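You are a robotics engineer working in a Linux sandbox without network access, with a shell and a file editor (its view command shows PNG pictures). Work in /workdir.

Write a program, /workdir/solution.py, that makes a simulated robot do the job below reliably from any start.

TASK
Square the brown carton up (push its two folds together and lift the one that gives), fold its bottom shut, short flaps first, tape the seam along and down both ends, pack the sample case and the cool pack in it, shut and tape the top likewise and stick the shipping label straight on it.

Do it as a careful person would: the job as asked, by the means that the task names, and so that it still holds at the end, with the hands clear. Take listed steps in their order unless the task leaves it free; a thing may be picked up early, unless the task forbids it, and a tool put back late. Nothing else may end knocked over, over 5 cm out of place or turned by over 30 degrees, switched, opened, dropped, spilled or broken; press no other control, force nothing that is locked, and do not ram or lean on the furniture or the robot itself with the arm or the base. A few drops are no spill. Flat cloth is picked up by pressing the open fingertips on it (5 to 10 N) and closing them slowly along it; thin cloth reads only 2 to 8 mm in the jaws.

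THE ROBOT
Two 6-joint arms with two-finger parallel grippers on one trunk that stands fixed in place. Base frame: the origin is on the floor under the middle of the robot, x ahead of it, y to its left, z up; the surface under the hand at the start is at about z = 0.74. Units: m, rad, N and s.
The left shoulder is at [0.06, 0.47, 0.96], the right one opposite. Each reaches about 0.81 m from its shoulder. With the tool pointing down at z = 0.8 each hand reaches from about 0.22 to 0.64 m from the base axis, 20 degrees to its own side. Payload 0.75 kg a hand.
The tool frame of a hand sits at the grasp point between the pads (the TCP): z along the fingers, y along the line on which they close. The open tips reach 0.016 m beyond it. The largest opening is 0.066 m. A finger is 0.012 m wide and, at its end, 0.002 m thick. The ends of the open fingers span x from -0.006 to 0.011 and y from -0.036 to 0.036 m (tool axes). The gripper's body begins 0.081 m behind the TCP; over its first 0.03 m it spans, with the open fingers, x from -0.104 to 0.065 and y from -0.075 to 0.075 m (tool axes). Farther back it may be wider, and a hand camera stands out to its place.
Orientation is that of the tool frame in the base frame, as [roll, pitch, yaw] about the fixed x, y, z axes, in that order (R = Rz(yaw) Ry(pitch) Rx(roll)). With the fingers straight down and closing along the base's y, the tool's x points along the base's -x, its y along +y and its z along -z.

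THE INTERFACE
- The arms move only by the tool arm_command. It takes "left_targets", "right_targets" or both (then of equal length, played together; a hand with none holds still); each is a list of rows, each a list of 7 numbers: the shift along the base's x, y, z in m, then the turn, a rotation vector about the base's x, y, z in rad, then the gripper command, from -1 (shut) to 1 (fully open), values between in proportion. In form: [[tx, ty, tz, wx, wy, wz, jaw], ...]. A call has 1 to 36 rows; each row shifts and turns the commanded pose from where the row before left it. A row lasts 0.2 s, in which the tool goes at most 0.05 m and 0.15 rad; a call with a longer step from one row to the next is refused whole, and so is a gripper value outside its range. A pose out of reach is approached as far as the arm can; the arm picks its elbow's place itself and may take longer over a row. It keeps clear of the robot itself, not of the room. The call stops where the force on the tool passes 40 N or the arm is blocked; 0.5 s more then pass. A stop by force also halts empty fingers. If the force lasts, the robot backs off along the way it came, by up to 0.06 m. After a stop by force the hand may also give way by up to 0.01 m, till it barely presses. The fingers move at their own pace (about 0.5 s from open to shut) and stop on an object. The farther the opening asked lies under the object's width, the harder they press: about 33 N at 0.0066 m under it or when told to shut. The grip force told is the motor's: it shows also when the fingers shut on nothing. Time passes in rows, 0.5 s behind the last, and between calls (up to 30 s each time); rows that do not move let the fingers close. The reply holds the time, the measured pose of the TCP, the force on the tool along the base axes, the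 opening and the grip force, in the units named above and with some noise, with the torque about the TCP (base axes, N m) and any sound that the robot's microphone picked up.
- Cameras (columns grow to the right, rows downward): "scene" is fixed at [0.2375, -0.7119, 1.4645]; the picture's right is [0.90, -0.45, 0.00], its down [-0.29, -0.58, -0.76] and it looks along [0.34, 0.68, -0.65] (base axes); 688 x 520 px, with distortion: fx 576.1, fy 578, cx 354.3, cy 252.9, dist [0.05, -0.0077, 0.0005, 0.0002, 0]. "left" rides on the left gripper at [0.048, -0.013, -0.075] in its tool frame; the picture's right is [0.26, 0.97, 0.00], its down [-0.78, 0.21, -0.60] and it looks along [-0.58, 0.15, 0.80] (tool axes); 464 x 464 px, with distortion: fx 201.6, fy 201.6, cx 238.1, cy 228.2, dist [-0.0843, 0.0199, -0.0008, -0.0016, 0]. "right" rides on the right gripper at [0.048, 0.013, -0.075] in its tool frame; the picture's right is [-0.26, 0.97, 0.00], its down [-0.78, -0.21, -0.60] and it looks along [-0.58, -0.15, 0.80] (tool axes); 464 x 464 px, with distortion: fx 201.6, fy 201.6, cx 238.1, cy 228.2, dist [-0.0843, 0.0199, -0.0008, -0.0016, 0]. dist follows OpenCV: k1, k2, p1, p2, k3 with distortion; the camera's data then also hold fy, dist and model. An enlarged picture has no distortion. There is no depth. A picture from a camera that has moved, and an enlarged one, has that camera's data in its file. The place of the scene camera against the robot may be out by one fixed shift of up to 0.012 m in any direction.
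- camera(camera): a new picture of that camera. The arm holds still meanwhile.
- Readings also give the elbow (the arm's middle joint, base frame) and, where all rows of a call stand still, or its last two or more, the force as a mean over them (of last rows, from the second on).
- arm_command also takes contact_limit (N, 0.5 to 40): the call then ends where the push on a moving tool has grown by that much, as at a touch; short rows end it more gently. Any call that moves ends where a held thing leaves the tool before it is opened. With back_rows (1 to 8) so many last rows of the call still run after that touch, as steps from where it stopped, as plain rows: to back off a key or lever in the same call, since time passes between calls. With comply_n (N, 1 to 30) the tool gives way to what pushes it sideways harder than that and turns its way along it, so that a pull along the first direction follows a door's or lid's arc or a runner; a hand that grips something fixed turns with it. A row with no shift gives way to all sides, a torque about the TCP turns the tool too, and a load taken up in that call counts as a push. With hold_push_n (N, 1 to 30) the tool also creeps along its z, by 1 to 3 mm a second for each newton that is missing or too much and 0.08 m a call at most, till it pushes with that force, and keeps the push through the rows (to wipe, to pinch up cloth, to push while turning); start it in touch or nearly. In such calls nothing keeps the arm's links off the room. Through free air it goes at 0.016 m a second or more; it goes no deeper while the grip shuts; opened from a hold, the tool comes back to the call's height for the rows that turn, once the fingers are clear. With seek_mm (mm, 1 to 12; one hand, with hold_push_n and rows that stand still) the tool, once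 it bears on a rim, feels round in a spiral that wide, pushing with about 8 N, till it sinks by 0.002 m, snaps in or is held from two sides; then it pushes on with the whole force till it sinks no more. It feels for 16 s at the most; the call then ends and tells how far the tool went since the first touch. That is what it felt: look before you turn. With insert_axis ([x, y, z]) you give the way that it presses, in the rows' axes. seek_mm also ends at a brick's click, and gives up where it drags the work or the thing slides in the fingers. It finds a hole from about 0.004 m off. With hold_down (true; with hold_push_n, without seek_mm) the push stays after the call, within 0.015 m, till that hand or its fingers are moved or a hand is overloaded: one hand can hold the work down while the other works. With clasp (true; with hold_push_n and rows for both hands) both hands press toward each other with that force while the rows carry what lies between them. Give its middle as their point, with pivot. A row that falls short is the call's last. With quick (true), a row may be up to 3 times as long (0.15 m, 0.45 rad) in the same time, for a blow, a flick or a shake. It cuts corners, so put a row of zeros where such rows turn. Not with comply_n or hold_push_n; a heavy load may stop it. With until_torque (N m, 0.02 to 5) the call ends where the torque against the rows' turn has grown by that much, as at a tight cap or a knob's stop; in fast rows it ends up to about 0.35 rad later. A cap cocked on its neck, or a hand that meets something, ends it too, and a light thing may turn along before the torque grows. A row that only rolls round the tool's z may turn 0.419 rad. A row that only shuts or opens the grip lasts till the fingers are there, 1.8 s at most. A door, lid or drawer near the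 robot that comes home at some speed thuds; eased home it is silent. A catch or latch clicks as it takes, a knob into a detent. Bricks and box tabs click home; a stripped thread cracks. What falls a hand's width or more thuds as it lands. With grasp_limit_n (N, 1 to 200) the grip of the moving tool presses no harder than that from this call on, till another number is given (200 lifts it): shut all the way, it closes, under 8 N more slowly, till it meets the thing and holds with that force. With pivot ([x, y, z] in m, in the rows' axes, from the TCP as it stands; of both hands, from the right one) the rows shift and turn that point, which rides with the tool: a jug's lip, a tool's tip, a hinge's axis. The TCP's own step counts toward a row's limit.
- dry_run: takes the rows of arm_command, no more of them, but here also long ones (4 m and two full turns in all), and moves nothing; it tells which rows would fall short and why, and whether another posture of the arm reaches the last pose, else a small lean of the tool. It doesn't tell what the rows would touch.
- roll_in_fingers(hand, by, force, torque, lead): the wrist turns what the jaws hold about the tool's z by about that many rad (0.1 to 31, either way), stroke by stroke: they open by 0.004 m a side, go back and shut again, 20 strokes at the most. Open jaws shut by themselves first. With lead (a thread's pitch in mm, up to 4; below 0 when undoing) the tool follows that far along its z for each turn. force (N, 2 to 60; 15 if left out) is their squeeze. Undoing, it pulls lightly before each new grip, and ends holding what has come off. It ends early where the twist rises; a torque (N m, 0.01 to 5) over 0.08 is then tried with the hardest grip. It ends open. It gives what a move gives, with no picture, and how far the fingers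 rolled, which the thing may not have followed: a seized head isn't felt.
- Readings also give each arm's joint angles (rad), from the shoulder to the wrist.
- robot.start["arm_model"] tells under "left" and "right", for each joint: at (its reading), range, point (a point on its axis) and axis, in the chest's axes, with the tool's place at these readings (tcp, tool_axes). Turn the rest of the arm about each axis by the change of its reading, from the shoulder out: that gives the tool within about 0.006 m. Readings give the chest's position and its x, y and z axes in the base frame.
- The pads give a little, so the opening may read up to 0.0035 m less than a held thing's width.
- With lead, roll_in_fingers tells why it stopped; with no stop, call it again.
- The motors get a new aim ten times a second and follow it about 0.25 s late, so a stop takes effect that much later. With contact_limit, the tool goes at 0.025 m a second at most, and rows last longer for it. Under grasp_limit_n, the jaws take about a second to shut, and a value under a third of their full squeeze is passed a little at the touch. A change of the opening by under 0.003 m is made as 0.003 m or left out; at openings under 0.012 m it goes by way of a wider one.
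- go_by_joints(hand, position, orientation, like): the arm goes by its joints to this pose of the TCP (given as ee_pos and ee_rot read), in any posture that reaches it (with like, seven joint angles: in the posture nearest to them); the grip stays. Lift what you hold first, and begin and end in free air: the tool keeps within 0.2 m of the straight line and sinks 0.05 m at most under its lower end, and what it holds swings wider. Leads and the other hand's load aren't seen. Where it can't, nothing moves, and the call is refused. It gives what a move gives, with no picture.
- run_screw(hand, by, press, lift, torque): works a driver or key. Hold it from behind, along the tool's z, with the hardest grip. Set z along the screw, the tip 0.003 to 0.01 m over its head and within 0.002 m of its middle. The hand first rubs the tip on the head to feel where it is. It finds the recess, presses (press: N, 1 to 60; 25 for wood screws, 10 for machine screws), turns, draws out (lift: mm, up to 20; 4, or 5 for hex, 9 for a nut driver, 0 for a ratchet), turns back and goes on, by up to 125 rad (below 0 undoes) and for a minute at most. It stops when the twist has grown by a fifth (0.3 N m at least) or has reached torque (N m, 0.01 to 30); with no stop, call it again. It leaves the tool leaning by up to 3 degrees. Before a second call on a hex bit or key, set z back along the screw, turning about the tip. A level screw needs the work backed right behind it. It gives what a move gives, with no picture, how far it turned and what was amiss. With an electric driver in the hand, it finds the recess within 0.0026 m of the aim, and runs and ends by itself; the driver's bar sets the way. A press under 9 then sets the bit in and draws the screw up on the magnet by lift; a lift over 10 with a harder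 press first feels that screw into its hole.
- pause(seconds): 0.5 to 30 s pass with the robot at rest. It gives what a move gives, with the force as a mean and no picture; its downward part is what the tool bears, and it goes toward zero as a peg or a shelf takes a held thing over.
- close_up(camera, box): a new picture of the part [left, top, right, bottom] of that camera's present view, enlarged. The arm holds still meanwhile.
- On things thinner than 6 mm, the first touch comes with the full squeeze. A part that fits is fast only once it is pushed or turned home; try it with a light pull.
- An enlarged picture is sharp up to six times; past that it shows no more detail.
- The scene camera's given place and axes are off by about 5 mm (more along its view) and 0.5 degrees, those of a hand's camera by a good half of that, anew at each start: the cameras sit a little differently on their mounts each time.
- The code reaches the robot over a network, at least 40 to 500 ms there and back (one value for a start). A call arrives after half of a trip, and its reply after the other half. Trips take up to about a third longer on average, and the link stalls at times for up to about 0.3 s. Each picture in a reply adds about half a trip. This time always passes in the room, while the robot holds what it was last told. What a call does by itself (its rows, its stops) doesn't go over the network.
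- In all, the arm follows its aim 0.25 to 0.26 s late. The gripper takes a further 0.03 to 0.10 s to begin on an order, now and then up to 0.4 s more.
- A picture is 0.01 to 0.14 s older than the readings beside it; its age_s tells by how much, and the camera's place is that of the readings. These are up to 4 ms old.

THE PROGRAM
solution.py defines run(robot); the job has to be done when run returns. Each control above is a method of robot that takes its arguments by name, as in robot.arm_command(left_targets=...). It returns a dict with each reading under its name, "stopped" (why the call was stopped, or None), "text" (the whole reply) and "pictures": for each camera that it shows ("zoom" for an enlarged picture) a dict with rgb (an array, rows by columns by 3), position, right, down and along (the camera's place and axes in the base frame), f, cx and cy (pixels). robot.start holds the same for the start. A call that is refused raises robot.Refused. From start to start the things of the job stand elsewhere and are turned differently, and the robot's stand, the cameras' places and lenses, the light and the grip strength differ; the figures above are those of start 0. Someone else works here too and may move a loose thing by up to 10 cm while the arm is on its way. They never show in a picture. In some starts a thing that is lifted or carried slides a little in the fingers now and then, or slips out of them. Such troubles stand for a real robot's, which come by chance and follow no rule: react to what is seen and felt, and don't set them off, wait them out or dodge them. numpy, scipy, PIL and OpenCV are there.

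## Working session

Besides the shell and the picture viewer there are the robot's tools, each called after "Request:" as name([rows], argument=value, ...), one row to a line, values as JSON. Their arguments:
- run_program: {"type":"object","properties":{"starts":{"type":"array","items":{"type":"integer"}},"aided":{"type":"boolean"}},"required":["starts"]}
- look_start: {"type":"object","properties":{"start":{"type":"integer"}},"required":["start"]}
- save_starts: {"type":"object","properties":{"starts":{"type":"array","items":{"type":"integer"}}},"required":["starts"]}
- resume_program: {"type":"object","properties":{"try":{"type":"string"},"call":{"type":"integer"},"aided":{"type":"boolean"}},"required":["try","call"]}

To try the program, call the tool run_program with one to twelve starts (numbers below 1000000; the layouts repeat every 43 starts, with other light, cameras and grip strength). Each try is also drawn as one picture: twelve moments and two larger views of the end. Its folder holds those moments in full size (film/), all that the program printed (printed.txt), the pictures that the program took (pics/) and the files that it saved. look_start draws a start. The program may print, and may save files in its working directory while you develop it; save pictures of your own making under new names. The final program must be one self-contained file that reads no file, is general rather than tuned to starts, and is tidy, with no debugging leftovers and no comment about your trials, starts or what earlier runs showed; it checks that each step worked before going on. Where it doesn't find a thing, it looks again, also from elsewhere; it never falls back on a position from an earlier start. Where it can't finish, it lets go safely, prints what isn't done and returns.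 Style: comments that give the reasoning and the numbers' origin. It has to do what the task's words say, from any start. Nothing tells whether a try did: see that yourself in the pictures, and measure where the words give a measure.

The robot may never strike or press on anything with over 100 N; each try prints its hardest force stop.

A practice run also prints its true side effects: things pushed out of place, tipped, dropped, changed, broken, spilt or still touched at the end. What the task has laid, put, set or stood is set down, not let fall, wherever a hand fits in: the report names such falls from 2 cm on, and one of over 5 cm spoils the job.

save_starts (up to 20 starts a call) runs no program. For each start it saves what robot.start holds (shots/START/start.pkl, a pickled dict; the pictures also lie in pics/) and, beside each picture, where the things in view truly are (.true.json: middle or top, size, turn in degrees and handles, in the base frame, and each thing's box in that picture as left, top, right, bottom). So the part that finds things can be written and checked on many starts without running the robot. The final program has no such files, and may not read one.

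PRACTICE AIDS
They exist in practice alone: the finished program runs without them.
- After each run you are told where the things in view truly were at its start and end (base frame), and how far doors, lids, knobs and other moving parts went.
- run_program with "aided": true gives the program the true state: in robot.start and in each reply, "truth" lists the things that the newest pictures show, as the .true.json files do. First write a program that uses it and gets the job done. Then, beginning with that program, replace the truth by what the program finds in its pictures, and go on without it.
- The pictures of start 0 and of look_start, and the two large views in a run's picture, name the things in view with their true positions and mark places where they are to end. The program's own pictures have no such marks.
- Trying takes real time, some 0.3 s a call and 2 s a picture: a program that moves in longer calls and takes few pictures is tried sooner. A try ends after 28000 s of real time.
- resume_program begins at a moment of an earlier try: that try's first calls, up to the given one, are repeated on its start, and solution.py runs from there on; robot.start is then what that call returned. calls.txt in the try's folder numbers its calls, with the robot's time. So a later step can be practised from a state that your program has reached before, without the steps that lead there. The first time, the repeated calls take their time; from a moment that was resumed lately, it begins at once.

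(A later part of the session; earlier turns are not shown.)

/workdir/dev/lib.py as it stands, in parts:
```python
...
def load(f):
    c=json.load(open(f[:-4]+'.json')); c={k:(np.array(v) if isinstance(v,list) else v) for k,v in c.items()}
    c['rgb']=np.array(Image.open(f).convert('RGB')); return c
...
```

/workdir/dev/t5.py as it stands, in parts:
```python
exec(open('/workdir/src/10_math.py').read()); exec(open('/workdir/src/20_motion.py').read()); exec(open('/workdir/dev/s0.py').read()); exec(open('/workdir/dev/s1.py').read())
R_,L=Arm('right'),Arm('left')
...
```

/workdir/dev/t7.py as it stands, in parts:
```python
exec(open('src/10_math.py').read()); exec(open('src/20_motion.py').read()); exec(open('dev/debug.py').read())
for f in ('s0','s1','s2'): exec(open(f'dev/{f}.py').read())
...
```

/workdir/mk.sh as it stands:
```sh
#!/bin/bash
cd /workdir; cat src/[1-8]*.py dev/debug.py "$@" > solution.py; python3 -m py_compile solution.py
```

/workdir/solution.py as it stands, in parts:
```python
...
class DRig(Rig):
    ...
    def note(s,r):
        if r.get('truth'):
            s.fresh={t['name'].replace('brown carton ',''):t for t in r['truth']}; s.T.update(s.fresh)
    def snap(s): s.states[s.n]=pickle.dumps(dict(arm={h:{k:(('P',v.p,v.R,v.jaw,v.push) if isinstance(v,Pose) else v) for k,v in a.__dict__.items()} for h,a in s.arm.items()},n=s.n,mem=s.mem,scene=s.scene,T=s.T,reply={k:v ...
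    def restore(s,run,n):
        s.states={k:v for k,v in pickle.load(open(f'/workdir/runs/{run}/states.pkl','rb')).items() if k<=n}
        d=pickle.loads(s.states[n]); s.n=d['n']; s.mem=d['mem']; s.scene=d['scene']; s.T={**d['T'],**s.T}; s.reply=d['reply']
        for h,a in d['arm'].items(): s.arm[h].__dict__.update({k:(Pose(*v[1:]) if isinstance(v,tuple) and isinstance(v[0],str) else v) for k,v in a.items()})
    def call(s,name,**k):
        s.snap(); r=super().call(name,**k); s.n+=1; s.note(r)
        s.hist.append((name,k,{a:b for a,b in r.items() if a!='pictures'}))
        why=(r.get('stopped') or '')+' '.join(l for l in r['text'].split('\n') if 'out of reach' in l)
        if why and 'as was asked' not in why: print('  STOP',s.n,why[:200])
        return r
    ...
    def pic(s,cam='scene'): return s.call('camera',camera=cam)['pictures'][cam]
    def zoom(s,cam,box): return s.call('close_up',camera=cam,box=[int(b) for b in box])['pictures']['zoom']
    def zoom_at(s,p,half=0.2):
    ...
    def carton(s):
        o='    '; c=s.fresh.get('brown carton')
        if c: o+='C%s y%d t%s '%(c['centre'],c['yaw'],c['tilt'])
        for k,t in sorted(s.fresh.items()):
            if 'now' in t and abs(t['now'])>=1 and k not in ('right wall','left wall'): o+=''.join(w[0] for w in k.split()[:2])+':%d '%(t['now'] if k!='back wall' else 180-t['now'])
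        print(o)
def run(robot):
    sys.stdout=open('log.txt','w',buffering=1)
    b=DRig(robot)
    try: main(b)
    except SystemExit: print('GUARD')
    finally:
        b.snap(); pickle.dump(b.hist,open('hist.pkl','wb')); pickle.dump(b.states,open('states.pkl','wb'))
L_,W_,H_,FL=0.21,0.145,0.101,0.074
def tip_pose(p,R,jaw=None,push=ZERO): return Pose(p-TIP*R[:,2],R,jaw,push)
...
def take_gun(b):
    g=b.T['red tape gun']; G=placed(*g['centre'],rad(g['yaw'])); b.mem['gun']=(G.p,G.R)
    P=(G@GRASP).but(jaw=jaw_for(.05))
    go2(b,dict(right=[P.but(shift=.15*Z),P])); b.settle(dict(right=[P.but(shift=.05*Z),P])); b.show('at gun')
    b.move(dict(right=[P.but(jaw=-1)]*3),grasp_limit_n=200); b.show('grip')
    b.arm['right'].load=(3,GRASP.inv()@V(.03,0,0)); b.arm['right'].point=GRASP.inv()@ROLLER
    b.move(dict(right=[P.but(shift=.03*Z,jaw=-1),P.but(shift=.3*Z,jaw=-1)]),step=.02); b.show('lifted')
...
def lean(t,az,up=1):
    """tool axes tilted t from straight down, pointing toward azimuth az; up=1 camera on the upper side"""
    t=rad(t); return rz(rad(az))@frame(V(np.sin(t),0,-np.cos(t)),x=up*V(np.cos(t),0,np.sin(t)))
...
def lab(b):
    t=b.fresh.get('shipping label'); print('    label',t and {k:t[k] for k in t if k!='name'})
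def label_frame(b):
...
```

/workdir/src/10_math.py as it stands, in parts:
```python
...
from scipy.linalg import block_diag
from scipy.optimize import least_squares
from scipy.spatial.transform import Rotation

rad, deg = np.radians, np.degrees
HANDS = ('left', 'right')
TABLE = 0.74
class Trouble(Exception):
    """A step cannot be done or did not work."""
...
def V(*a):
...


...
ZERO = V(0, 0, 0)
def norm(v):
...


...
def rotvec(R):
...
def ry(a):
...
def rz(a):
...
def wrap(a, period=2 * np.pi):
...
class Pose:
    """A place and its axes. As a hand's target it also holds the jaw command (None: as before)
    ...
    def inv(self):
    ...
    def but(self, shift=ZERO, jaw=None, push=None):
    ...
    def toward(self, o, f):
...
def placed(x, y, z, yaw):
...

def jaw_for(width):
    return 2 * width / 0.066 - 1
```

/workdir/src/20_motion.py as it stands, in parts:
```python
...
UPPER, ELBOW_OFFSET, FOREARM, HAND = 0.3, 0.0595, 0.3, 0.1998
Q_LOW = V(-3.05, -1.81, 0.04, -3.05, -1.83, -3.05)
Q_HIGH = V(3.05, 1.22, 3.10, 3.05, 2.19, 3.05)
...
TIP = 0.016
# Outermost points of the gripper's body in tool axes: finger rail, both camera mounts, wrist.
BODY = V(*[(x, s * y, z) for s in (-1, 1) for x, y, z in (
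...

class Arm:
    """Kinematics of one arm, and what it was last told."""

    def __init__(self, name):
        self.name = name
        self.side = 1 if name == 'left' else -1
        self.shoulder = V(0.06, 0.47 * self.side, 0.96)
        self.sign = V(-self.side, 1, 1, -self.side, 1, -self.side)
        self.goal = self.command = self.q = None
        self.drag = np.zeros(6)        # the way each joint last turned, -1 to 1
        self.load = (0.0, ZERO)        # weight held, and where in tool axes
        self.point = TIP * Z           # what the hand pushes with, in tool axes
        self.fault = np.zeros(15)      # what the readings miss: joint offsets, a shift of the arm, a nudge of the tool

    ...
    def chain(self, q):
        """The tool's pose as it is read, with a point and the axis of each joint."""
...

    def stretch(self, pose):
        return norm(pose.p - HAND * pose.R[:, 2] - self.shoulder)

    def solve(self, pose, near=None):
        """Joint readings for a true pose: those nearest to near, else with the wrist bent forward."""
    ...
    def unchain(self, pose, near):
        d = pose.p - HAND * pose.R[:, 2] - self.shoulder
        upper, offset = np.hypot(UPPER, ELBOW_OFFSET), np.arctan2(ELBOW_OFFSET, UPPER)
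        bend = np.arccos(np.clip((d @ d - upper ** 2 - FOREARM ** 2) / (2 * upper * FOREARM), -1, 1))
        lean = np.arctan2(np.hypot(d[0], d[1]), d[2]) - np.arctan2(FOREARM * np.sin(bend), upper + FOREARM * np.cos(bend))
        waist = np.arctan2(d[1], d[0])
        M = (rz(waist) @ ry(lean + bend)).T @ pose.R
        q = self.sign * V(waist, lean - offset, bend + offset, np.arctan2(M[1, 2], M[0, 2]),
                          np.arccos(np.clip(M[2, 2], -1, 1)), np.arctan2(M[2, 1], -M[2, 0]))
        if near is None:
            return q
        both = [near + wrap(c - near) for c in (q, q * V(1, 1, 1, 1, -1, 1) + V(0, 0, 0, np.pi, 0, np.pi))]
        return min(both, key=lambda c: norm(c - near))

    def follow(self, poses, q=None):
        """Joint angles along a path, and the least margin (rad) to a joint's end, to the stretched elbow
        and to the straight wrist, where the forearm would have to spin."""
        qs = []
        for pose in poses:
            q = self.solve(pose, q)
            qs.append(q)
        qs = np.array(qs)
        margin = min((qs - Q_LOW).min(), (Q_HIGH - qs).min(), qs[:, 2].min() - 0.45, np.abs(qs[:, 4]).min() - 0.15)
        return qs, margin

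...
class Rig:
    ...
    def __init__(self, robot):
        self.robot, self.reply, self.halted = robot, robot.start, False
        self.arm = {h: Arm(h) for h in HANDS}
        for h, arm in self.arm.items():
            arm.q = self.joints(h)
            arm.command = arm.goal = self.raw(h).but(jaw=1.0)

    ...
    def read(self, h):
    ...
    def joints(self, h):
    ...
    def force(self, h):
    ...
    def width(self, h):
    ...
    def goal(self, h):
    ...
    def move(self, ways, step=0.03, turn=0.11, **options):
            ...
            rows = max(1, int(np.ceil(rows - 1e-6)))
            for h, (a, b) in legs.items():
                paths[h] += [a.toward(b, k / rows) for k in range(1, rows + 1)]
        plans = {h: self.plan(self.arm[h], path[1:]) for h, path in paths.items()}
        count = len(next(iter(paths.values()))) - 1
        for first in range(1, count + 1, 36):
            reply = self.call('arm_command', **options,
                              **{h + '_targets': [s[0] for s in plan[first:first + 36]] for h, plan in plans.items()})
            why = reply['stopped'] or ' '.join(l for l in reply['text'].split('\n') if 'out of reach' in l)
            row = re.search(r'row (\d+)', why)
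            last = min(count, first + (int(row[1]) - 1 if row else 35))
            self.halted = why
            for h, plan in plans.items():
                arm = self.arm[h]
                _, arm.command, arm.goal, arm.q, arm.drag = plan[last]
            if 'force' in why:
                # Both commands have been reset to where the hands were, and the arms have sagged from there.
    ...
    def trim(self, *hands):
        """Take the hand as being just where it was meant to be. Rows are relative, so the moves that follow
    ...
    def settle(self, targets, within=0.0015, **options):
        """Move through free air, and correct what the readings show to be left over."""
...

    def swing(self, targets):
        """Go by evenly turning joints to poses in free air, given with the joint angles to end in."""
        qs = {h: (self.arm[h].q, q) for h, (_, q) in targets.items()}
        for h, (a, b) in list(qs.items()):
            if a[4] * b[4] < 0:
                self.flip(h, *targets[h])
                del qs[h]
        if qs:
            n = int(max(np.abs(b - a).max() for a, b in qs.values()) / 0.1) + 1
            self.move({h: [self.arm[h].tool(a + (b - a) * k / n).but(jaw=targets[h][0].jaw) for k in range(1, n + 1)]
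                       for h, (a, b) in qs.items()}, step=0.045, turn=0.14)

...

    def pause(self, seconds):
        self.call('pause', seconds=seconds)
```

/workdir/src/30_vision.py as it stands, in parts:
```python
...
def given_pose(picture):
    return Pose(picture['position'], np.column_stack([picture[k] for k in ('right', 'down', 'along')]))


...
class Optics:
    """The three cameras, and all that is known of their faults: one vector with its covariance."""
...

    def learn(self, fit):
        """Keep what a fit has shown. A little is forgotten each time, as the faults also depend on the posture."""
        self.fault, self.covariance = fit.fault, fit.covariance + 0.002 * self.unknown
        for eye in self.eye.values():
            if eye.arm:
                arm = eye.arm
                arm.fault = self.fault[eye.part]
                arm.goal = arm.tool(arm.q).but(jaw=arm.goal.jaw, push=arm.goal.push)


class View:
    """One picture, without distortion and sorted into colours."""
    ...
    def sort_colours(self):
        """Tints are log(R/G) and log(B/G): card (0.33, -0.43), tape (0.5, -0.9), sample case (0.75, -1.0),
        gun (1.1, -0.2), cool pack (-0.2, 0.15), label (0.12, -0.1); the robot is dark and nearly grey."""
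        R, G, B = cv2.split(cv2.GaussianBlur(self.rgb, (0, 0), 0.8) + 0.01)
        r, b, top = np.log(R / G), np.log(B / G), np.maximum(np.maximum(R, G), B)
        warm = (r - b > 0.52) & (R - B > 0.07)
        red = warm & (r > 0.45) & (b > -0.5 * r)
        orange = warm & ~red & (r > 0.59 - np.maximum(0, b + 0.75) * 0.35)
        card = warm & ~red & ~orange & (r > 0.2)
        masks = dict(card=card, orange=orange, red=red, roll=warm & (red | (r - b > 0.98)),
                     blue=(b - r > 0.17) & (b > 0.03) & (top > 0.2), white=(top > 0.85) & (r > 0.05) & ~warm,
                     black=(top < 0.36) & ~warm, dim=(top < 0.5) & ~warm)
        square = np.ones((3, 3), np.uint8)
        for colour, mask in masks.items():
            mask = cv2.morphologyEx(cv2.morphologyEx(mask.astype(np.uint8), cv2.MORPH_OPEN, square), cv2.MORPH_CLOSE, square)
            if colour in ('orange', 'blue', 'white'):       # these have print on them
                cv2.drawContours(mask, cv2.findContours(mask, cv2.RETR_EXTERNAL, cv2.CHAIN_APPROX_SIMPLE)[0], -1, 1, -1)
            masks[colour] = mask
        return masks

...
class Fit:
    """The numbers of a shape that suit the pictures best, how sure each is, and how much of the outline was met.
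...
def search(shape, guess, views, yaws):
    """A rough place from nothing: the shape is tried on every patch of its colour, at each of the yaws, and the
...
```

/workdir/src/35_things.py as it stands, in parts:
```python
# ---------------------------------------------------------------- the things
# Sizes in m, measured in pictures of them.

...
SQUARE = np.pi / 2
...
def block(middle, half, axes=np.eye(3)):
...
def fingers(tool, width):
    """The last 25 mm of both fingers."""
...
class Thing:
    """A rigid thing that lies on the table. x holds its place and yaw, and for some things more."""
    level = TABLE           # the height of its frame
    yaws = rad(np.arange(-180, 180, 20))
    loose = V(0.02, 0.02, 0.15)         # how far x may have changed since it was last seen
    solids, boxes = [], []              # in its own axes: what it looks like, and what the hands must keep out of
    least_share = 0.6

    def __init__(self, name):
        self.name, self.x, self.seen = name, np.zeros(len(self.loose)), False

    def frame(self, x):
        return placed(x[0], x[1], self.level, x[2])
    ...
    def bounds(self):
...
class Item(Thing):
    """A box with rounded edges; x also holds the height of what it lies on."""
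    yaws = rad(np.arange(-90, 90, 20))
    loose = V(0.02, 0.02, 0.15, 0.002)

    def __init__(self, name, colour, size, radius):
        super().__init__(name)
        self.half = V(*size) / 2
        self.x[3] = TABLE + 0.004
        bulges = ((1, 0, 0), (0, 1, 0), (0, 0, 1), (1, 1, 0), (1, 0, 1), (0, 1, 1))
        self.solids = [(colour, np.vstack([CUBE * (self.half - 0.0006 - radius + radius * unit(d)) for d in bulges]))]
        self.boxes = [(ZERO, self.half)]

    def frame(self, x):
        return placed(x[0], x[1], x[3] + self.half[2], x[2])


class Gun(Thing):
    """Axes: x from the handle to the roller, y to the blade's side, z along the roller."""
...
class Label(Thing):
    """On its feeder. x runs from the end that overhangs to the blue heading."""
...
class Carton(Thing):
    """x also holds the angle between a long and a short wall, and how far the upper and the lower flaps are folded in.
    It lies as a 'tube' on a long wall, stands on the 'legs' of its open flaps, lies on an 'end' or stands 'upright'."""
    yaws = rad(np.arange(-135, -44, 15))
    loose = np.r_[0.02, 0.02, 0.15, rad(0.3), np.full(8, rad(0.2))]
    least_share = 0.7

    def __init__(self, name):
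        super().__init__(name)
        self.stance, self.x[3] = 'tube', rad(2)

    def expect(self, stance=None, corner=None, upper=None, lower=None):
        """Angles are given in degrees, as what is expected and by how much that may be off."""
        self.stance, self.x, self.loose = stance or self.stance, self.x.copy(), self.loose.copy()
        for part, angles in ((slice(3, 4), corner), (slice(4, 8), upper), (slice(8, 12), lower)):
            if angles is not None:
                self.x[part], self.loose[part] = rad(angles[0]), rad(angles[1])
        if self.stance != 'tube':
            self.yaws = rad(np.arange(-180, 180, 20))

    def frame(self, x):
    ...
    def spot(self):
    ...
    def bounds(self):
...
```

View /workdir/start0/pics/000_scene.png

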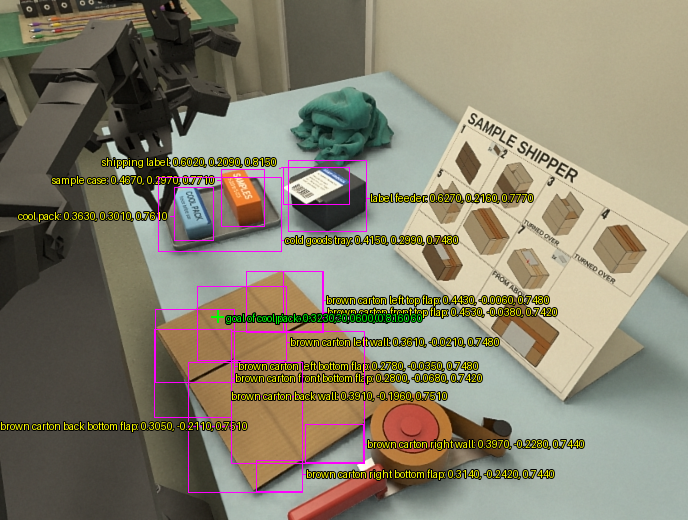

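```bash
cd /workdir; cp -r src src_old_$(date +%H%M) ; cp dev/debug.py dev/debug_old.py
python3 - <<'E'
import re
p='src/10_math.py'; s=open(p).read()
s=s.replace("from scipy.optimize import least_squares\n","")
s=s.replace('''def jaw_for(width):''','''def lean(tilt, azimuth, camera=1):
    """Tool axes tilted from straight down toward an azimuth (degrees), the camera on the upper (1) or lower side."""
    return rz(rad(azimuth)) @ ry(np.pi - rad(tilt)) @ rz(np.pi * (camera > 0))


def dense(way, parts=3):
    return [a.toward(b, k / parts) for a, b in zip(way, way[1:]) for k in range(parts)] + [way[-1]]


def jaw_for(width):''')
open(p,'w').write(s)
p='src/20_motion.py'; s=open(p).read()
s=s[:s.index("# Outermost points")]+'''SHUT, OPEN = -1.0, 1.0


def tip_at(p, R, jaw=SHUT, push=ZERO):
    """The tool pose that has the fingertips at p."""
    return Pose(p - TIP * R[:, 2], R, jaw, push)


def flipped(q):
    """The other posture of the wrist that gives the same pose."""
    return wrap(q * V(1, 1, 1, 1, -1, 1) + V(0, 0, 0, np.pi, 0, np.pi))
'''+s[s.index("\n\nclass Arm"):]
s=s.replace("for c in (q, q * V(1, 1, 1, 1, -1, 1) + V(0, 0, 0, np.pi, 0, np.pi))]","for c in (q, flipped(q))]")
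s=s.replace('''    def stretch(self, pose):
        return norm(pose.p - HAND * pose.R[:, 2] - self.shoulder)

''','')
s=s.replace('''        """Joint angles along a path, and the least margin (rad) to a joint's end, to the stretched elbow
        and to the straight wrist, where the forearm would have to spin."""''','''        """Joint angles along a path, and the least margin (rad) to a joint's end and to the straight wrist,
        where the forearm would have to spin."""''')
s=s.replace("margin = min((qs - Q_LOW).min(), (Q_HIGH - qs).min(), qs[:, 2].min() - 0.45, np.abs(qs[:, 4]).min() - 0.15)\n        return qs, margin","return qs, min((qs - Q_LOW).min(), (Q_HIGH - qs).min(), np.abs(qs[:, 4]).min() - 0.15)")
s=s.replace("Q_LOW = V(-3.05, -1.81, 0.04,","# The elbow is kept from stretching, as the joints' friction then reads as a force that stops the arm.\nQ_LOW = V(-3.05, -1.81, 0.8,")
s=s.replace("        self.point = TIP * Z ","        self.held = None               # the thing held, and the tool's pose in its axes\n        self.point = TIP * Z ")
s=s.replace("self.raw(h).but(jaw=1.0)","self.raw(h).but(jaw=OPEN)")
a=s.index("    def swing("); b=s.index("    def pause(")
s=s[:a]+'''    def swing(self, h, qs, jaw):
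        """Go through free air by a close series of joint angles. Rows cannot take the wrist through its straight
        position, so the robot's own joint move is used for that stretch."""
        arm, way = self.arm[h], []
        for q in qs:
            if abs(q[4]) < 0.2 and q is not qs[-1]:
                continue
            if q[4] * (way[-1] if way else arm.q)[4] > 0:
                way.append(q)
                continue
            if way and not self.move({h: [arm.tool(w).but(jaw=jaw) for w in way]}, step=0.048, turn=0.145):
                return False
            raw, way = arm.chain(q)[0], []
            self.call('go_by_joints', hand=h, position=raw.p.tolist(), like=np.insert(q, 2, 0).tolist(),
                      orientation=Rotation.from_matrix(raw.R).as_euler('xyz').tolist())
            arm.q, arm.command, arm.goal, arm.drag = q, raw, arm.tool(q).but(jaw=arm.goal.jaw), np.zeros(6)
        return self.move({h: [arm.tool(w).but(jaw=jaw) for w in way or [arm.q]]}, step=0.048, turn=0.145)

    def grip(self, h, jaw, **options):
        """A row that only moves the fingers lasts until they are there."""
        self.move({h: self.goal(h).but(jaw=jaw)}, **options)

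'''+s[b:]
open(p,'w').write(s)
p='src/35_things.py'; s=open(p).read()
s=s.replace('''    yaws = rad(np.arange(-180, 180, 20))
    loose = V(0.02, 0.02, 0.15)  ''','''    turns = rad(np.arange(-180, 180, 20))       # the turns from its last yaw that a search tries
    loose = V(0.02, 0.02, 0.15)  ''').replace("    yaws = rad(np.arange(-90, 90, 20))","    turns = rad(np.arange(-80, 90, 20))").replace("    yaws = rad(np.arange(-135, -44, 15))","    turns = rad(np.arange(-75, 76, 15))")
s=s.replace("""        if self.stance != 'tube':
            self.yaws = rad(np.arange(-180, 180, 20))
""","").replace("self.stance, self.x[3] = 'tube', rad(2)","self.stance, self.x[2:4] = 'tube', (-SQUARE, rad(2))")
open(p,'w').write(s)
E
cat > src/40_cell.py <<'E'
# ---------------------------------------------------------------- finding things and getting to them

CAMERAS = ('scene',) + HANDS
CAMERA = V(0.048, 0, -0.075)
# Outermost points of the gripper's body in tool axes: finger rail, the block opposite the camera, camera, wrist.
BODY = V(*[(x, s * y, z) for s in (-1, 1) for x, y, z in (
    (0.02, 0.075, -0.081), (-0.02, 0.075, -0.081), (0, 0.075, -0.111), (-0.104, 0.025, -0.081), (-0.06, 0.025, -0.081),
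    (-0.104, 0.025, -0.13), (0.065, 0.025, -0.065), (0.065, 0.025, -0.11), (0.03, 0.035, -0.15), (-0.03, 0.035, -0.15))])
FOREARM_RADIUS = 0.04
# Boxes (pose, half size) that are always there: the table, the trunk, and the back of the table with the leaflet.
ROOM = [(placed(0.72, 0, 0.24, 0), V(0.5, 1, 0.5)), (placed(-0.03, 0, 0.41, 0), V(0.2, 0.35, 0.4)),
        (placed(0.805, -0.32, 0.87, 0), V(0.2, 0.3, 0.14))]
# Ways of looking at something, unlike each other: tilt, azimuth from the arm's own direction, roll (degrees).
GAZES = [(35, -45, 180), (20, 0, 90), (40, 45, 180), (30, 0, -90), (45, 0, 180), (40, -40, 120), (40, 40, -120),
         (10, 0, 180), (55, 0, 180), (50, -30, 0), (50, 30, 0)]
SWEEP = [V(x, y, TABLE) for y in (-0.1, 0.2, -0.45) for x in (0.55, 0.35)]
ROOMY = 0.25            # a margin this wide, in rad of a joint or in tenths of a metre, is as good as any


def gaze(target, distance, R):
    """The tool pose whose camera looks along R's z at the target, in the part of the picture beyond the fingers."""
    tool = R @ ry(rad(16))
    return Pose(target - distance * R[:, 2] - tool @ CAMERA, tool, OPEN)


HOME = {h: gaze(V(0.38, y, TABLE), 0.4, lean(25, azimuth, -1)) for h, y, azimuth in (('left', 0.09, -50), ('right', -0.27, 50))}


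def other(h):
    return HANDS[1 - HANDS.index(h)]


def apart(a, b):
    """How far the rim of a thing as large as the carton has moved between two poses."""
    return norm(a.p - b.p) + 0.1 * norm(rotvec(a.R @ b.R.T))


class Cell(Rig):
    """The robot with its cameras, and what it knows of the things on the table."""

    def __init__(self, robot):
        super().__init__(robot)
        self.optics = Optics(self.arm, {h: self.raw(h).inv() @ given_pose(robot.start['pictures'][h]) for h in HANDS})
        self.carton, self.gun, self.label = Carton('carton'), Gun('tape gun'), Label('shipping label')
        self.pack = Item('cool pack', 'blue', (0.14, 0.052, 0.034), 0.006)
        self.case = Item('sample case', 'orange', (0.13, 0.052, 0.054), 0.0025)
        self.things = [self.carton, self.pack, self.case, self.gun, self.label]
        self.fixtures = list(ROOM)
        self.gazes = 0

    # ---- keeping clear

    def cloud(self, h, q, jaw, tips=True):
        """Points on the arm and on what it holds, with the room that each needs around it."""
        arm = self.arm[h]
        half, (_, joints, _) = (jaw + 1) * 0.0165, arm.chain(q)
        points = [BODY, [(x, s * (half + y), z) for s in (-1, 1) for x, y, z in (
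            (-0.015, 0.028, -0.06), (0.035, 0.028, -0.06), (-0.012, 0.018, -0.03), (0.02, 0.018, -0.03), (0.004, 0, TIP))[:4 + tips]]]
        if arm.held and tips:
            thing, grasp = arm.held
            points += [grasp.inv() @ block(V(*middle), V(*size)) for middle, size in thing.boxes]
        points = arm.tool(q) @ np.vstack(points)
        forearm = joints[3] + np.linspace(0, 0.8, 5)[:, None] * (joints[2] - joints[3])
        return np.vstack([points, forearm]), np.r_[np.zeros(len(points)), np.full(5, FOREARM_RADIUS)]

    def gaps(self, clouds, skip=()):
        """For each cloud, its distance from the room and from the things that are not skipped."""
        skip = list(skip) + [arm.held[0] for arm in self.arm.values() if arm.held]
        boxes = self.fixtures + [box for thing in self.things if thing.seen and thing not in skip for box in thing.bounds()]
        points, radii = map(np.array, zip(*clouds))
        beyond = np.array([np.abs((points - pose.p) @ pose.R) - half for pose, half in boxes])
        return (np.linalg.norm(np.maximum(beyond, 0), axis=-1) + np.minimum(beyond.max(-1), 0) - radii).min(axis=(0, 2))

    def rate(self, h, way, skip=()):
        """The least margin along a way, and the joint angles to begin it in. Only the fingertips, what they hold
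        and the skipped things may touch anything."""
        arm, way = self.arm[h], dense(way)
        first = arm.solve(way[0])
        qs, margin = max((arm.follow(way, q) for q in (first, flipped(first))),
                         key=lambda t: min(t[1], ROOMY) - 0.02 * (t[0][0, 4] * arm.q[4] < 0))
        jaws = [arm.goal.jaw if pose.jaw is None else pose.jaw for pose in way]
        gap = self.gaps([self.cloud(h, q, jaw, tips=False) for q, jaw in zip(qs, jaws)], skip).min()
        return min(margin, 10 * gap, ROOMY), qs[0]

    def travel(self, h, pose, q=None):
        """Go to a pose in free air by the first of some routes that keeps clear of everything."""
        arm, partner = self.arm[h], self.arm[other(h)]
        q = self.rate(h, [pose])[1] if q is None else q
        jaw = arm.goal.jaw if pose.jaw is None else pose.jaw
        neighbour, radii = self.cloud(partner.name, partner.q, partner.goal.jaw)
        home, best = arm.solve(HOME[h]), (-np.inf, None)
        for via in ([], [home], [flipped(home)]):
            for up, down in ((0, 0), (0.05, 0), (0, 0.05), (0.05, 0.05), (0.1, 0.1), (0.17, 0.17)):
                stops = [arm.q, arm.solve(arm.tool(arm.q).but(shift=up * Z), arm.q), *via, arm.solve(pose.but(shift=down * Z), q), q]
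                qs = [arm.q] + [a + (b - a) * k / n for a, b in zip(stops, stops[1:])
                                for n in [int(np.ceil(np.abs(b - a).max() / 0.08 - 0.01))] for k in range(1, n + 1)]
                clouds = [self.cloud(h, w, jaw) for w in qs]
                gaps = np.minimum(self.gaps(clouds), [(cdist(p, neighbour) - r[:, None] - radii).min() - 0.02 for p, r in clouds])
                # Close to its ends a route need be no clearer than they are.
                along = np.r_[0, np.cumsum([np.abs(b[0] - a[0]).max() for a, b in zip(clouds, clouds[1:])])]
                needed = np.minimum(0.03, np.minimum(gaps[0] + 0.2 * along, gaps[-1] + 0.2 * (along[-1] - along))) - 0.004
                score = min((gaps - needed).min(), 0.1 * (Q_HIGH - qs).min(), 0.1 * (qs - Q_LOW).min() + 0.02)
                best = max(best, (score, qs), key=lambda t: t[0])
                if score >= 0:
                    break
            if best[0] >= 0:
                break
        if best[0] < -0.025:
            raise Trouble('there is no free way for the %s hand' % h)
        if not self.swing(h, best[1][1:], jaw):
            raise Trouble('the %s hand was stopped on its way' % h)
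        self.trim(h)

    def rest(self, *hands):
        for h in hands:
            if apart(self.goal(h), HOME[h]) > 0.03:
                self.travel(h, HOME[h].but(jaw=self.goal(h).jaw if self.arm[h].held else OPEN))

    # ---- looking

    def view(self, name):
        return View(self.optics, name, self.call('camera', camera=name)['pictures'][name])

    def view_from_elsewhere(self, h, target, distance=0.3):
        """A picture of the target from the next place that the hand can get to, or None."""
        bearing = deg(np.arctan2(*(target - self.arm[h].shoulder)[1::-1]))
        for _ in GAZES:
            tilt, azimuth, roll = GAZES[self.gazes % len(GAZES)]
            pose = gaze(target, distance, lean(tilt, bearing + azimuth) @ rz(rad(roll)))
            margin, q = self.rate(h, [pose])
            self.gazes += 1
            points = self.cloud(h, q, OPEN)[0]
            partner = self.arm[other(h)]
            if margin > 0.15 and points[:, 2].min() > TABLE + 0.11 and self.gaps([self.cloud(h, q, OPEN)])[0] > 0.03 \
                    and cdist(points, self.cloud(partner.name, partner.q, OPEN)[0]).min() > 0.1:
                self.travel(h, pose, q)
                return self.view(h)
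        return None

    def measure(self, thing, views, reaches=(20, 12, 8, 5, 3, 3)):
        """Fit a thing to the pictures, where it is expected or else wherever it shows. Tells if that worked."""
        def guesses():
            yield from [thing.x] * thing.seen
            yield from search(thing.shape, thing.x, views, thing.x[2] + thing.turns)

        for guess in guesses():
            fit = Fit(thing.shape, guess, thing.loose, views, reaches)
            if fit.share >= thing.least_share and fit.met >= 30 and fit.spread[2] < rad(2.5):
                thing.x, thing.seen = fit.x, True
                self.optics.learn(fit)
                return True
        return False

    def look(self, thing, cameras=CAMERAS):
        return self.measure(thing, [self.view(name) for name in cameras])

    def find(self, thing, cameras=CAMERAS):
        """Look from where the cameras are, then from around the thing's last place, then all over the table.
        Tells if the first look was enough."""
        if self.look(thing, cameras):
            return True
        for target in [thing.pose.p] * 2 * thing.seen + SWEEP:
            views = []
            for h in HANDS:
                if not self.arm[h].held:
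                    views.append(self.view_from_elsewhere(h, target))
                    self.rest(h)
            views = [view for view in views if view] + [self.view('scene')]
            if self.measure(thing, views) or any(self.measure(thing, [view]) for view in views[:-1]):
                return False
        raise Trouble('the %s is not to be found' % thing.name)

    def survey(self):
        """Find everything. The flat carton, seen by each hand in several postures, shows the cameras' faults."""
        for _ in range(3):
            self.rest(*HANDS)
            views = [self.view(name) for name in CAMERAS]
            rough = (30, 30, 20, 12, 8, 5, 3, 3)
            if not any(self.measure(self.carton, [view], rough) for view in views):
                self.find(self.carton)
            for h in HANDS:
                own = list(filter(None, [self.view_from_elsewhere(h, self.carton.pose.p) for _ in range(3)]))
                self.rest(h)
                views += own
                # The fingers in the picture show where the camera sits on the hand.
                eye = self.optics.eye[h]
                eye.mount = eye.told
                shifts = [Fit(lambda x: fingers(view.carrier.but(shift=view.carrier.R @ x), self.width(h)), ZERO, [0.003] * 3,
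                              [view], (12, 8, 5, 3, 3), in_hand=True).x for view in views if view.eye is eye]
                eye.mount = eye.told.but(shift=-np.median(shifts, 0))
            self.optics.forget()
            if self.measure(self.carton, views, rough):
                break
        else:
            raise Trouble('the pictures of the carton do not agree')
        for thing in self.things[1:]:
            if not self.measure(thing, views):
                self.find(thing)
        self.fixtures.append((placed(*(self.pack.x[:2] + self.case.x[:2]) / 2, TABLE, self.case.x[2]), V(0.09, 0.11, 0.016)))

    def approach(self, thing, origin, cameras=CAMERAS, **options):
        """Each hand has options, {choice: way}, the ways given in the axes origin(). It goes to the beginning of
        the best one and looks again, until the thing is found where it was expected. Tells the choices."""
        for _ in range(4):
            before, chosen = origin(), {}
            for h, ways in options.items():
                rated = {choice: self.rate(h, [before @ pose for pose in way], [thing]) for choice, way in ways.items()}
                chosen[h] = max(rated, key=lambda choice: rated[choice][0])
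                margin, q = rated[chosen[h]]
                if margin < 0:
                    raise Trouble('the %s hand has no room to get at the %s' % (h, thing.name))
                self.travel(h, before @ ways[chosen[h]][0], q)
            if self.find(thing, cameras) and apart(before, origin()) < 0.02:
                return chosen
        raise Trouble('the %s does not stay where it is seen' % thing.name)


E
python3 - <<'E'
p='/workdir/src/10_math.py'; s=open(p).read()
s=s.replace("from scipy.spatial.transform","from scipy.spatial.distance import cdist\nfrom scipy.spatial.transform"); open(p,'w').write(s)
p='/workdir/src/30_vision.py'; s=open(p).read()
s=s.replace('''    def learn(self, fit):''','''    def forget(self):
        self.covariance = self.unknown
        self.adopt(np.zeros(36))

    def learn(self, fit):''').replace('''        self.fault, self.covariance = fit.fault, fit.covariance + 0.002 * self.unknown
''','''        self.covariance = fit.covariance + 0.002 * self.unknown
        self.adopt(fit.fault)

    def adopt(self, fault):
        self.fault = fault
''')
open(p,'w').write(s)
E
cat > dev/debug.py <<'E'

# ======== debug harness
import sys, pickle, time, types, os, io, traceback
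np.set_printoptions(precision=3, suppress=True, linewidth=200)
_m=sys.modules.setdefault('sol',types.ModuleType('sol'))
def _register():
    for k,v in list(globals().items()):
        if isinstance(v,type) and k[0].isupper() and v.__module__==Pose.__module__ and k!='Rotation': setattr(_m,k,v)
    for v in list(vars(_m).values()):
        if isinstance(v,type): v.__module__='sol'
def mm(v): return re.sub(r' +',' ',str(np.round(np.asarray(v)*1e3).astype(int))).replace('[ ','[')
def ints(v): return re.sub(r' +',' ',str(np.round(np.asarray(v)).astype(int))).replace('[ ','[')
NAMES={'carton':'brown carton','tape gun':'red tape gun'}
class DJob(Job):
    verbose=False
    def __init__(s,robot):
        s.n=0; s.T={}; s.fresh={}; s.npic=0; s.hist=[]; s.note(robot.start); super().__init__(robot)
    def note(s,r):
        if r.get('truth') is not None and (r.get('truth') or not s.fresh):
            s.fresh={t['name'].replace('brown carton ',''):t for t in r['truth']}; s.T.update(s.fresh)
    def state(s): return {k:v for k,v in s.__dict__.items() if k not in('robot','hist','verbose')}|{'reply':{k:v for k,v in s.reply.items() if k!='pictures'}}
    def call(s,name,**k):
        r=super().call(name,**k); s.n+=1; s.note(r)
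        s.hist.append((s.n,name,k,{a:b for a,b in r.items() if a not in('pictures','truth')}))
        if name in('camera','close_up'): s.npic+=1
        why=(r.get('stopped') or '')+' '.join(l for l in r['text'].split('\n') if 'out of reach' in l)
        if why and 'as was asked' not in why: print('  STOP',s.n,why[:160])
        for l in r['text'].split('\n'):
            if 'heard' in l and 'rip' not in l: print('  [%d]'%s.n,l[:100])
        return r
    def move(s,ways,**k):
        r=super().move(ways,**k)
        if s.verbose and k.get('step')!=.048: s.show('mv',list(ways))
        return r
    def errors(s,thing):
        t=s.T.get(NAMES.get(thing.name,thing.name))
        if not t: return ''
        if thing is s.carton:
            if thing.stance=='tube': return 'e%s %.1f'%(mm(thing.x[:2]-t['centre'][:2]),deg(wrap(thing.x[2]-rad(t['yaw']))))+' | '+s.flaps()
            try: l,r=[V(*s.T[k+' wall']['centre']) for k in HANDS]
            except KeyError: return ''
            return 'e%s %.1f'%(mm(thing.pose.p-(l+r)/2),deg(wrap(thing.x[2]-np.arctan2(*(r-l)[1::-1]),np.pi)))+' | '+s.flaps()
        return 'e%s %.1f'%(mm(thing.pose.p-t['centre']),deg(wrap(thing.x[2]-rad(t['yaw']+90*(thing is s.label)),np.pi)))
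    def flaps(s):
        o=''
        for k,t in sorted(s.T.items()):
            if 'now' in t and abs(t['now'])>=1 and k not in ('right wall','left wall'): o+=''.join(w[0] for w in k.split()[:2])+':%d '%(t['now'] if k!='back wall' else 180-t['now'])
        return o
    def measure(s,thing,views,*a,**k):
        FITS.clear(); t0=time.process_time(); ok=super().measure(thing,views,*a,**k); f=FITS[-1] if FITS else None
        x=thing.x
        print('  [%d] %s %s %s'%(s.n,'saw' if ok else 'MISSED',thing.name,''.join(w.eye.name[0] for w in views)),' '.join('%.2f/%d'%(f.share,f.met) for f in FITS),
              (mm(x[:2])+' %.0f '%deg(x[2])+(ints(deg(x[3:8]))+' ' if thing is s.carton else '')+s.errors(thing)) if ok else '')
        LOOKS.append(pickle.dumps(dict(n=s.n,ok=ok,thing=thing,fit=f,pictures=[(w.eye.name,w.n,w.q) for w in views],optics=s.optics,T=s.T)))
        return ok
    def view(s,name):
        w=super().view(name); w.n=s.n; return w
    def rate(s,h,way,skip=()):
        r=super().rate(h,way,skip); s.last_rate=getattr(s,'last_rate',[])[-30:]+[r[0]]; return r
    def approach(s,thing,origin,cameras=CAMERAS,**o):
        c=super().approach(thing,origin,cameras,**o)
        print('  approach',{h:(k,round(s.rate(h,[origin()@p for p in o[h][k]],[thing])[0],2)) for h,k in c.items()}); return c
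    def pic(s,cam='scene'): return s.call('camera',camera=cam)['pictures'][cam]
    def zoom_at(s,p,half=0.2):
        c=SCENE[0]; d=np.asarray(p)-c['position']; z=d@c['along']
        u=c['cx']+c['f']*(d@c['right'])/z; v=c['cy']+c['f']*(d@c['down'])/z; w=half*c['f']/z
        try: s.call('close_up',camera='scene',box=[int(b) for b in (max(0,u-w*1.33),max(0,v-w),min(688,u+w*1.33),min(520,v+w))])
        except s.robot.Refused: pass
    def show(s,tag='',hands=HANDS):
        o='  [%d] %s'%(s.n,tag)
        for h in hands:
            r=s.read(h); g=s.goal(h); o+=' |%s%s e%s F%s w%.0f'%(h[0],mm(r.p),mm(r.p-g.p),ints(s.force(h)),1e3*s.width(h))
        c=s.fresh.get('brown carton')
        print(o,('C%s y%d t%s '%(mm(c['centre']),c['yaw'],c['tilt'])+s.flaps()) if c else '')
FITS=[]; LOOKS=[]; SCENE=[]
_fit=Fit.__init__
def _init(self,*a,**k): _fit(self,*a,**k); FITS.append(self)
Fit.__init__=_init
RESUME=None; UNTIL=99; VERBOSE=()
def extra(b): pass
def run(robot):
    cv2.setNumThreads(1); sys.stdout=open('log.txt','w',buffering=1); _register(); states={}; first=0
    if RESUME:
        old=pickle.load(open(f'/workdir/runs/{RESUME[0]}/states.pkl','rb')); first=RESUME[1]
        states={k:v for k,v in old.items() if k=='scene' or k<first}; SCENE.append(old['scene'])
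        b=DJob.__new__(DJob); b.__dict__.update(pickle.loads(old[first])); b.robot=robot; b.hist=[]; b.npic=0
    else:
        b=DJob(robot); SCENE.append({k:v for k,v in robot.start['pictures']['scene'].items() if k!='rgb'})
    states['scene']=SCENE[0]; t0=time.time()
    try:
        for i,(what,step,*args) in enumerate(b.steps()):
            if i<first: continue
            states[i]=pickle.dumps(b.state()); print('== %d %s (call %d, t %.0f, real %.0f)'%(i,what,b.n,b.reply['t'],time.time()-t0))
            if i>=UNTIL: break
            b.verbose=i in VERBOSE; step(*args); b.verbose=False
        else:
            states[i+1]=pickle.dumps(b.state()); print('== %d ALL DONE (call %d, t %.0f, real %.0f)'%(i+1,b.n,b.reply['t'],time.time()-t0))
        extra(b)
    except Trouble as e:
        print('TROUBLE',b.n,e,np.round(getattr(b,'last_rate',[])[-6:],2)); b.show(); b.pic(); b.pic('left'); b.pic('right')
    except Exception: print('CRASH',traceback.format_exc()[-900:])
    finally:
        pickle.dump(b.hist,open('hist.pkl','wb')); pickle.dump(states,open('states.pkl','wb')); pickle.dump(LOOKS,open('looks.pkl','wb'))
E
cat > src/50_job.py <<'E'
class Job(Cell):
    def steps(self):
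        return [('find the things', self.survey)]
E
cat > dev/e41.py <<'E'
def extra(b):
    c=b.carton; C=c.spot; mode=int(b.T['brown carton']['centre'][0]*1000)%2
    def F(K,h,z,f=0):
        p=K@spot[h]; d=p-b.arm[h].shoulder
        return tip_pose(p+z*Z,lean(15,deg(np.arctan2(d[1],d[0])),-1),-1,-f*Z)
    R=lean(8,0,-1)
    def G(K,z,f=0): return K@tip_at(V(.08,-.01,.0095+z),rz(SQUARE)@R,OPEN,-f*Z)
    b.travel('right',G(C,.08)); b.look(c); b.verbose=True
    for f,d in ((6,(0,.03,0)),(12,(0,-.03,0)),(8,(.03,0,0)),(8,(0,0,.25))):
        C=c.spot; C2=C@placed(d[0],d[1],0,d[2])
        b.verbose=False; b.settle(dict(right=G(C,.015))); b.verbose=True
        b.move(dict(right=[G(C,0),G(C,0,f)]),step=.005)
        b.move(dict(right=G(C2,0,f)),step=.006,turn=.05); b.verbose=False
        b.move(dict(right=[G(C2,0),G(C2,.08)])); b.look(c); m=C.inv()@c.spot; print('   asked',f,d,'got',mm(m.p),m.yaw)
E
./mk.sh dev/e41.py; python3 -c "
exec(open('/workdir/solution.py').read()); import numpy as np
print(lean(30,0,1), lean(30,0,-1)); print({h:(HOME[h].p,Arm(h).solve(HOME[h])) for h in HANDS})"; cat last.sh
```

```text
[[ 0.866  0.     0.5  ]
 [ 0.    -1.     0.   ]
 [ 0.5    0.    -0.866]] [[-0.866  0.     0.5  ]
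 [ 0.     1.     0.   ]
 [-0.5    0.    -0.866]]
{'left': (array([0.309, 0.174, 1.036]), array([ 0.87 , -0.009,  1.67 ,  0.   ,  1.323, -0.003])), 'right': (array([ 0.309, -0.354,  1.036]), array([ 0.381, -0.366,  2.03 ,  0.076,  1.339, -0.504]))}
#!/bin/bash
ls -d /workdir/runs/* | sort -V | tail -1
```

Request:
run_program(starts=[17,4], aided=true)

```text
start 17: the program ran to its end; ended at 83 s after 57 calls; force stops 0; side effects: none; picture: runs/070_start17/film.png
truly, at the start (base frame, m): brown carton middle [0.422, -0.172, 0.742], turned -114.0 degrees; sample case middle [0.448, 0.148, 0.771], turned -101.0 degrees; brown carton inside top [0.381, -0.153, 0.816], turned -114.0 degrees; cool pack middle [0.345, 0.167, 0.761], turned -101.0 degrees; shipping label middle [0.602, 0.097, 0.815], turned -112.0 degrees; cold goods tray middle [0.397, 0.158, 0.748], turned -101.0 degrees; brown carton left bottom flap middle [0.359, -0.107, 0.748], turned to 0.0 degrees (shut 90.0, open 0.0); brown carton front bottom flap middle [0.342, -0.135, 0.742], turned to 0.0 degrees (shut 90.0, open 0.0); brown carton left wall middle [0.435, -0.142, 0.748], turned to 2.0 degrees (shut 90.0, open 0.0); label feeder middle [0.626, 0.088, 0.777], turned -112.0 degrees; brown carton back bottom flap middle [0.282, -0.267, 0.751], turned to 0.0 degrees (shut 90.0, open 0.0); brown carton back wall middle [0.362, -0.304, 0.751], turned to 178.0 degrees (shut 90.0, open 0.0); brown carton left top flap middle [0.511, -0.176, 0.748], turned to 0.0 degrees (shut 90.0, open 0.0); brown carton front top flap middle [0.501, -0.208, 0.742], turned to 0.0 degrees (shut 90.0, open 0.0); brown carton back top flap middle [0.442, -0.34, 0.751], turned to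 0.0 degrees (shut 90.0, open 0.0)
truly, at the end (base frame, m): brown carton middle [0.407, -0.18, 0.742], turned -98.0 degrees; sample case middle [0.448, 0.148, 0.771], turned -101.0 degrees; brown carton inside top [0.363, -0.174, 0.816], turned -98.0 degrees; cool pack middle [0.345, 0.167, 0.761], turned -101.0 degrees; shipping label middle [0.602, 0.097, 0.815], turned -112.0 degrees; brown carton back wall middle [0.388, -0.324, 0.751], turned to 178.0 degrees (shut 90.0, open 0.0); brown carton back bottom flap middle [0.301, -0.312, 0.751], turned to 0.0 degrees (shut 90.0, open 0.0); brown carton back top flap middle [0.475, -0.336, 0.751], turned to 0.0 degrees (shut 90.0, open 0.0); brown carton left wall middle [0.412, -0.148, 0.748], turned to 2.0 degrees (shut 90.0, open 0.0); brown carton front bottom flap middle [0.32, -0.168, 0.742], turned to 0.1 degrees (shut 90.0, open 0.0); brown carton front top flap middle [0.494, -0.192, 0.742], turned to 0.0 degrees (shut 90.0, open 0.0); brown carton left bottom flap middle [0.329, -0.137, 0.748], turned to 0.0 degrees (shut 90.0, open 0.0); brown carton left top flap middle [0.495, -0.159, 0.748], turned to 0.0 degrees (shut 90.0, open 0.0); red tape gun middle [0.491, -0.506, 0.769], turned -14.0 degrees; cold goods tray middle [0.397, 0.158, 0.748], turned -101.0 degrees; label feeder middle [0.626, 0.088, 0.777], turned -112.0 degrees
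truly, parts that move: brown carton left bottom flap turns from 90 (shut) to 0 (open) degrees: 0 at the start, 0 to 0 on the way, 0 at the end; brown carton front bottom flap turns from 90 (shut) to 0 (open) degrees: 0 at the start, 0 to 0.1 on the way, 0.1 at the end; brown carton left wall turns from 90 (shut) to 0 (open) degrees: 2 at the start, 2 to 2 on the way, 2 at the end; brown carton back bottom flap turns from 90 (shut) to 0 (open) degrees: 0 at the start, 0 to 0 on the way, 0 at the end; brown carton back wall turns from 90 (shut) to 0 (open) degrees: 178 at the start, 178 to 178 on the way, 178 at the end; brown carton left top flap turns from 90 (shut) to 0 (open) degrees: 0 at the start, 0 to 0 on the way, 0 at the end; brown carton front top flap turns from 90 (shut) to 0 (open) degrees: 0 at the start, 0 to 0 on the way, 0 at the end; brown carton back top flap turns from 90 (shut) to 0 (open) degrees: 0 at the start, 0 to 0 on the way, 0 at the end

start 4: the program ran to its end; ended at 74 s after 56 calls; force stops 0; side effects: none; picture: runs/070_start4/film.png
truly, at the start (base frame, m): sample case middle [0.501, 0.137, 0.771], turned -88.0 degrees; brown carton inside top [0.433, -0.147, 0.816], turned -106.0 degrees; cool pack middle [0.397, 0.132, 0.761], turned -88.0 degrees; shipping label middle [0.663, 0.128, 0.815], turned -112.0 degrees; brown carton left bottom flap middle [0.404, -0.104, 0.748], turned to 0.0 degrees (shut 90.0, open 0.0); brown carton front bottom flap middle [0.392, -0.135, 0.742], turned to 0.0 degrees (shut 90.0, open 0.0); brown carton back bottom flap middle [0.352, -0.274, 0.751], turned to 0.0 degrees (shut 90.0, open 0.0); cold goods tray middle [0.449, 0.134, 0.748], turned -88.0 degrees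; brown carton left wall middle [0.485, -0.127, 0.748], turned to 2.0 degrees (shut 90.0, open 0.0); brown carton back wall middle [0.436, -0.298, 0.751], turned to 178.0 degrees (shut 90.0, open 0.0); brown carton left top flap middle [0.565, -0.15, 0.748], turned to 0.0 degrees (shut 90.0, open 0.0); brown carton front top flap middle [0.56, -0.183, 0.742], turned to 0.0 degrees (shut 90.0, open 0.0); brown carton back top flap middle [0.521, -0.322, 0.751], turned to 0.0 degrees (shut 90.0, open 0.0); label feeder middle [0.687, 0.118, 0.777], turned -112.0 degrees
truly, at the end (base frame, m): brown carton middle [0.47, -0.167, 0.742], turned -91.0 degrees; sample case middle [0.501, 0.137, 0.771], turned -88.0 degrees; brown carton inside top [0.425, -0.166, 0.816], turned -91.0 degrees; cool pack middle [0.397, 0.132, 0.761], turned -88.0 degrees; shipping label middle [0.663, 0.128, 0.815], turned -112.0 degrees; brown carton back wall middle [0.467, -0.312, 0.751], turned to 178.0 degrees (shut 90.0, open 0.0); brown carton back bottom flap middle [0.379, -0.31, 0.751], turned to 0.0 degrees (shut 90.0, open 0.0); brown carton back top flap middle [0.555, -0.313, 0.751], turned to 0.1 degrees (shut 90.0, open 0.0); brown carton left wall middle [0.47, -0.134, 0.748], turned to 2.0 degrees (shut 90.0, open 0.0); brown carton front bottom flap middle [0.382, -0.165, 0.742], turned to 0.1 degrees (shut 90.0, open 0.0); brown carton front top flap middle [0.557, -0.168, 0.742], turned to 0.0 degrees (shut 90.0, open 0.0); brown carton left bottom flap middle [0.387, -0.133, 0.748], turned to 0.0 degrees (shut 90.0, open 0.0); brown carton left top flap middle [0.554, -0.136, 0.748], turned to 0.0 degrees (shut 90.0, open 0.0); red tape gun middle [0.538, -0.477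, 0.769], turned -17.0 degrees; cold goods tray middle [0.449, 0.134, 0.748], turned -88.0 degrees; carton leaflet middle [0.885, -0.255, 0.873], turned -94.0 degrees
truly, parts that move: brown carton left bottom flap turns from 90 (shut) to 0 (open) degrees: 0 at the start, 0 to 0 on the way, 0 at the end; brown carton front bottom flap turns from 90 (shut) to 0 (open) degrees: 0 at the start, 0 to 0.1 on the way, 0.1 at the end; brown carton back bottom flap turns from 90 (shut) to 0 (open) degrees: 0 at the start, 0 to 0 on the way, 0 at the end; brown carton left wall turns from 90 (shut) to 0 (open) degrees: 2 at the start, 2 to 2 on the way, 2 at the end; brown carton back wall turns from 90 (shut) to 0 (open) degrees: 178 at the start, 178 to 178 on the way, 178 at the end; brown carton left top flap turns from 90 (shut) to 0 (open) degrees: 0 at the start, 0 to 0 on the way, 0 at the end; brown carton front top flap turns from 90 (shut) to 0 (open) degrees: 0 at the start, 0 to 0 on the way, 0 at the end; brown carton back top flap turns from 90 (shut) to 0 (open) degrees: 0 at the start, 0 to 0.1 on the way, 0.1 at the end
```

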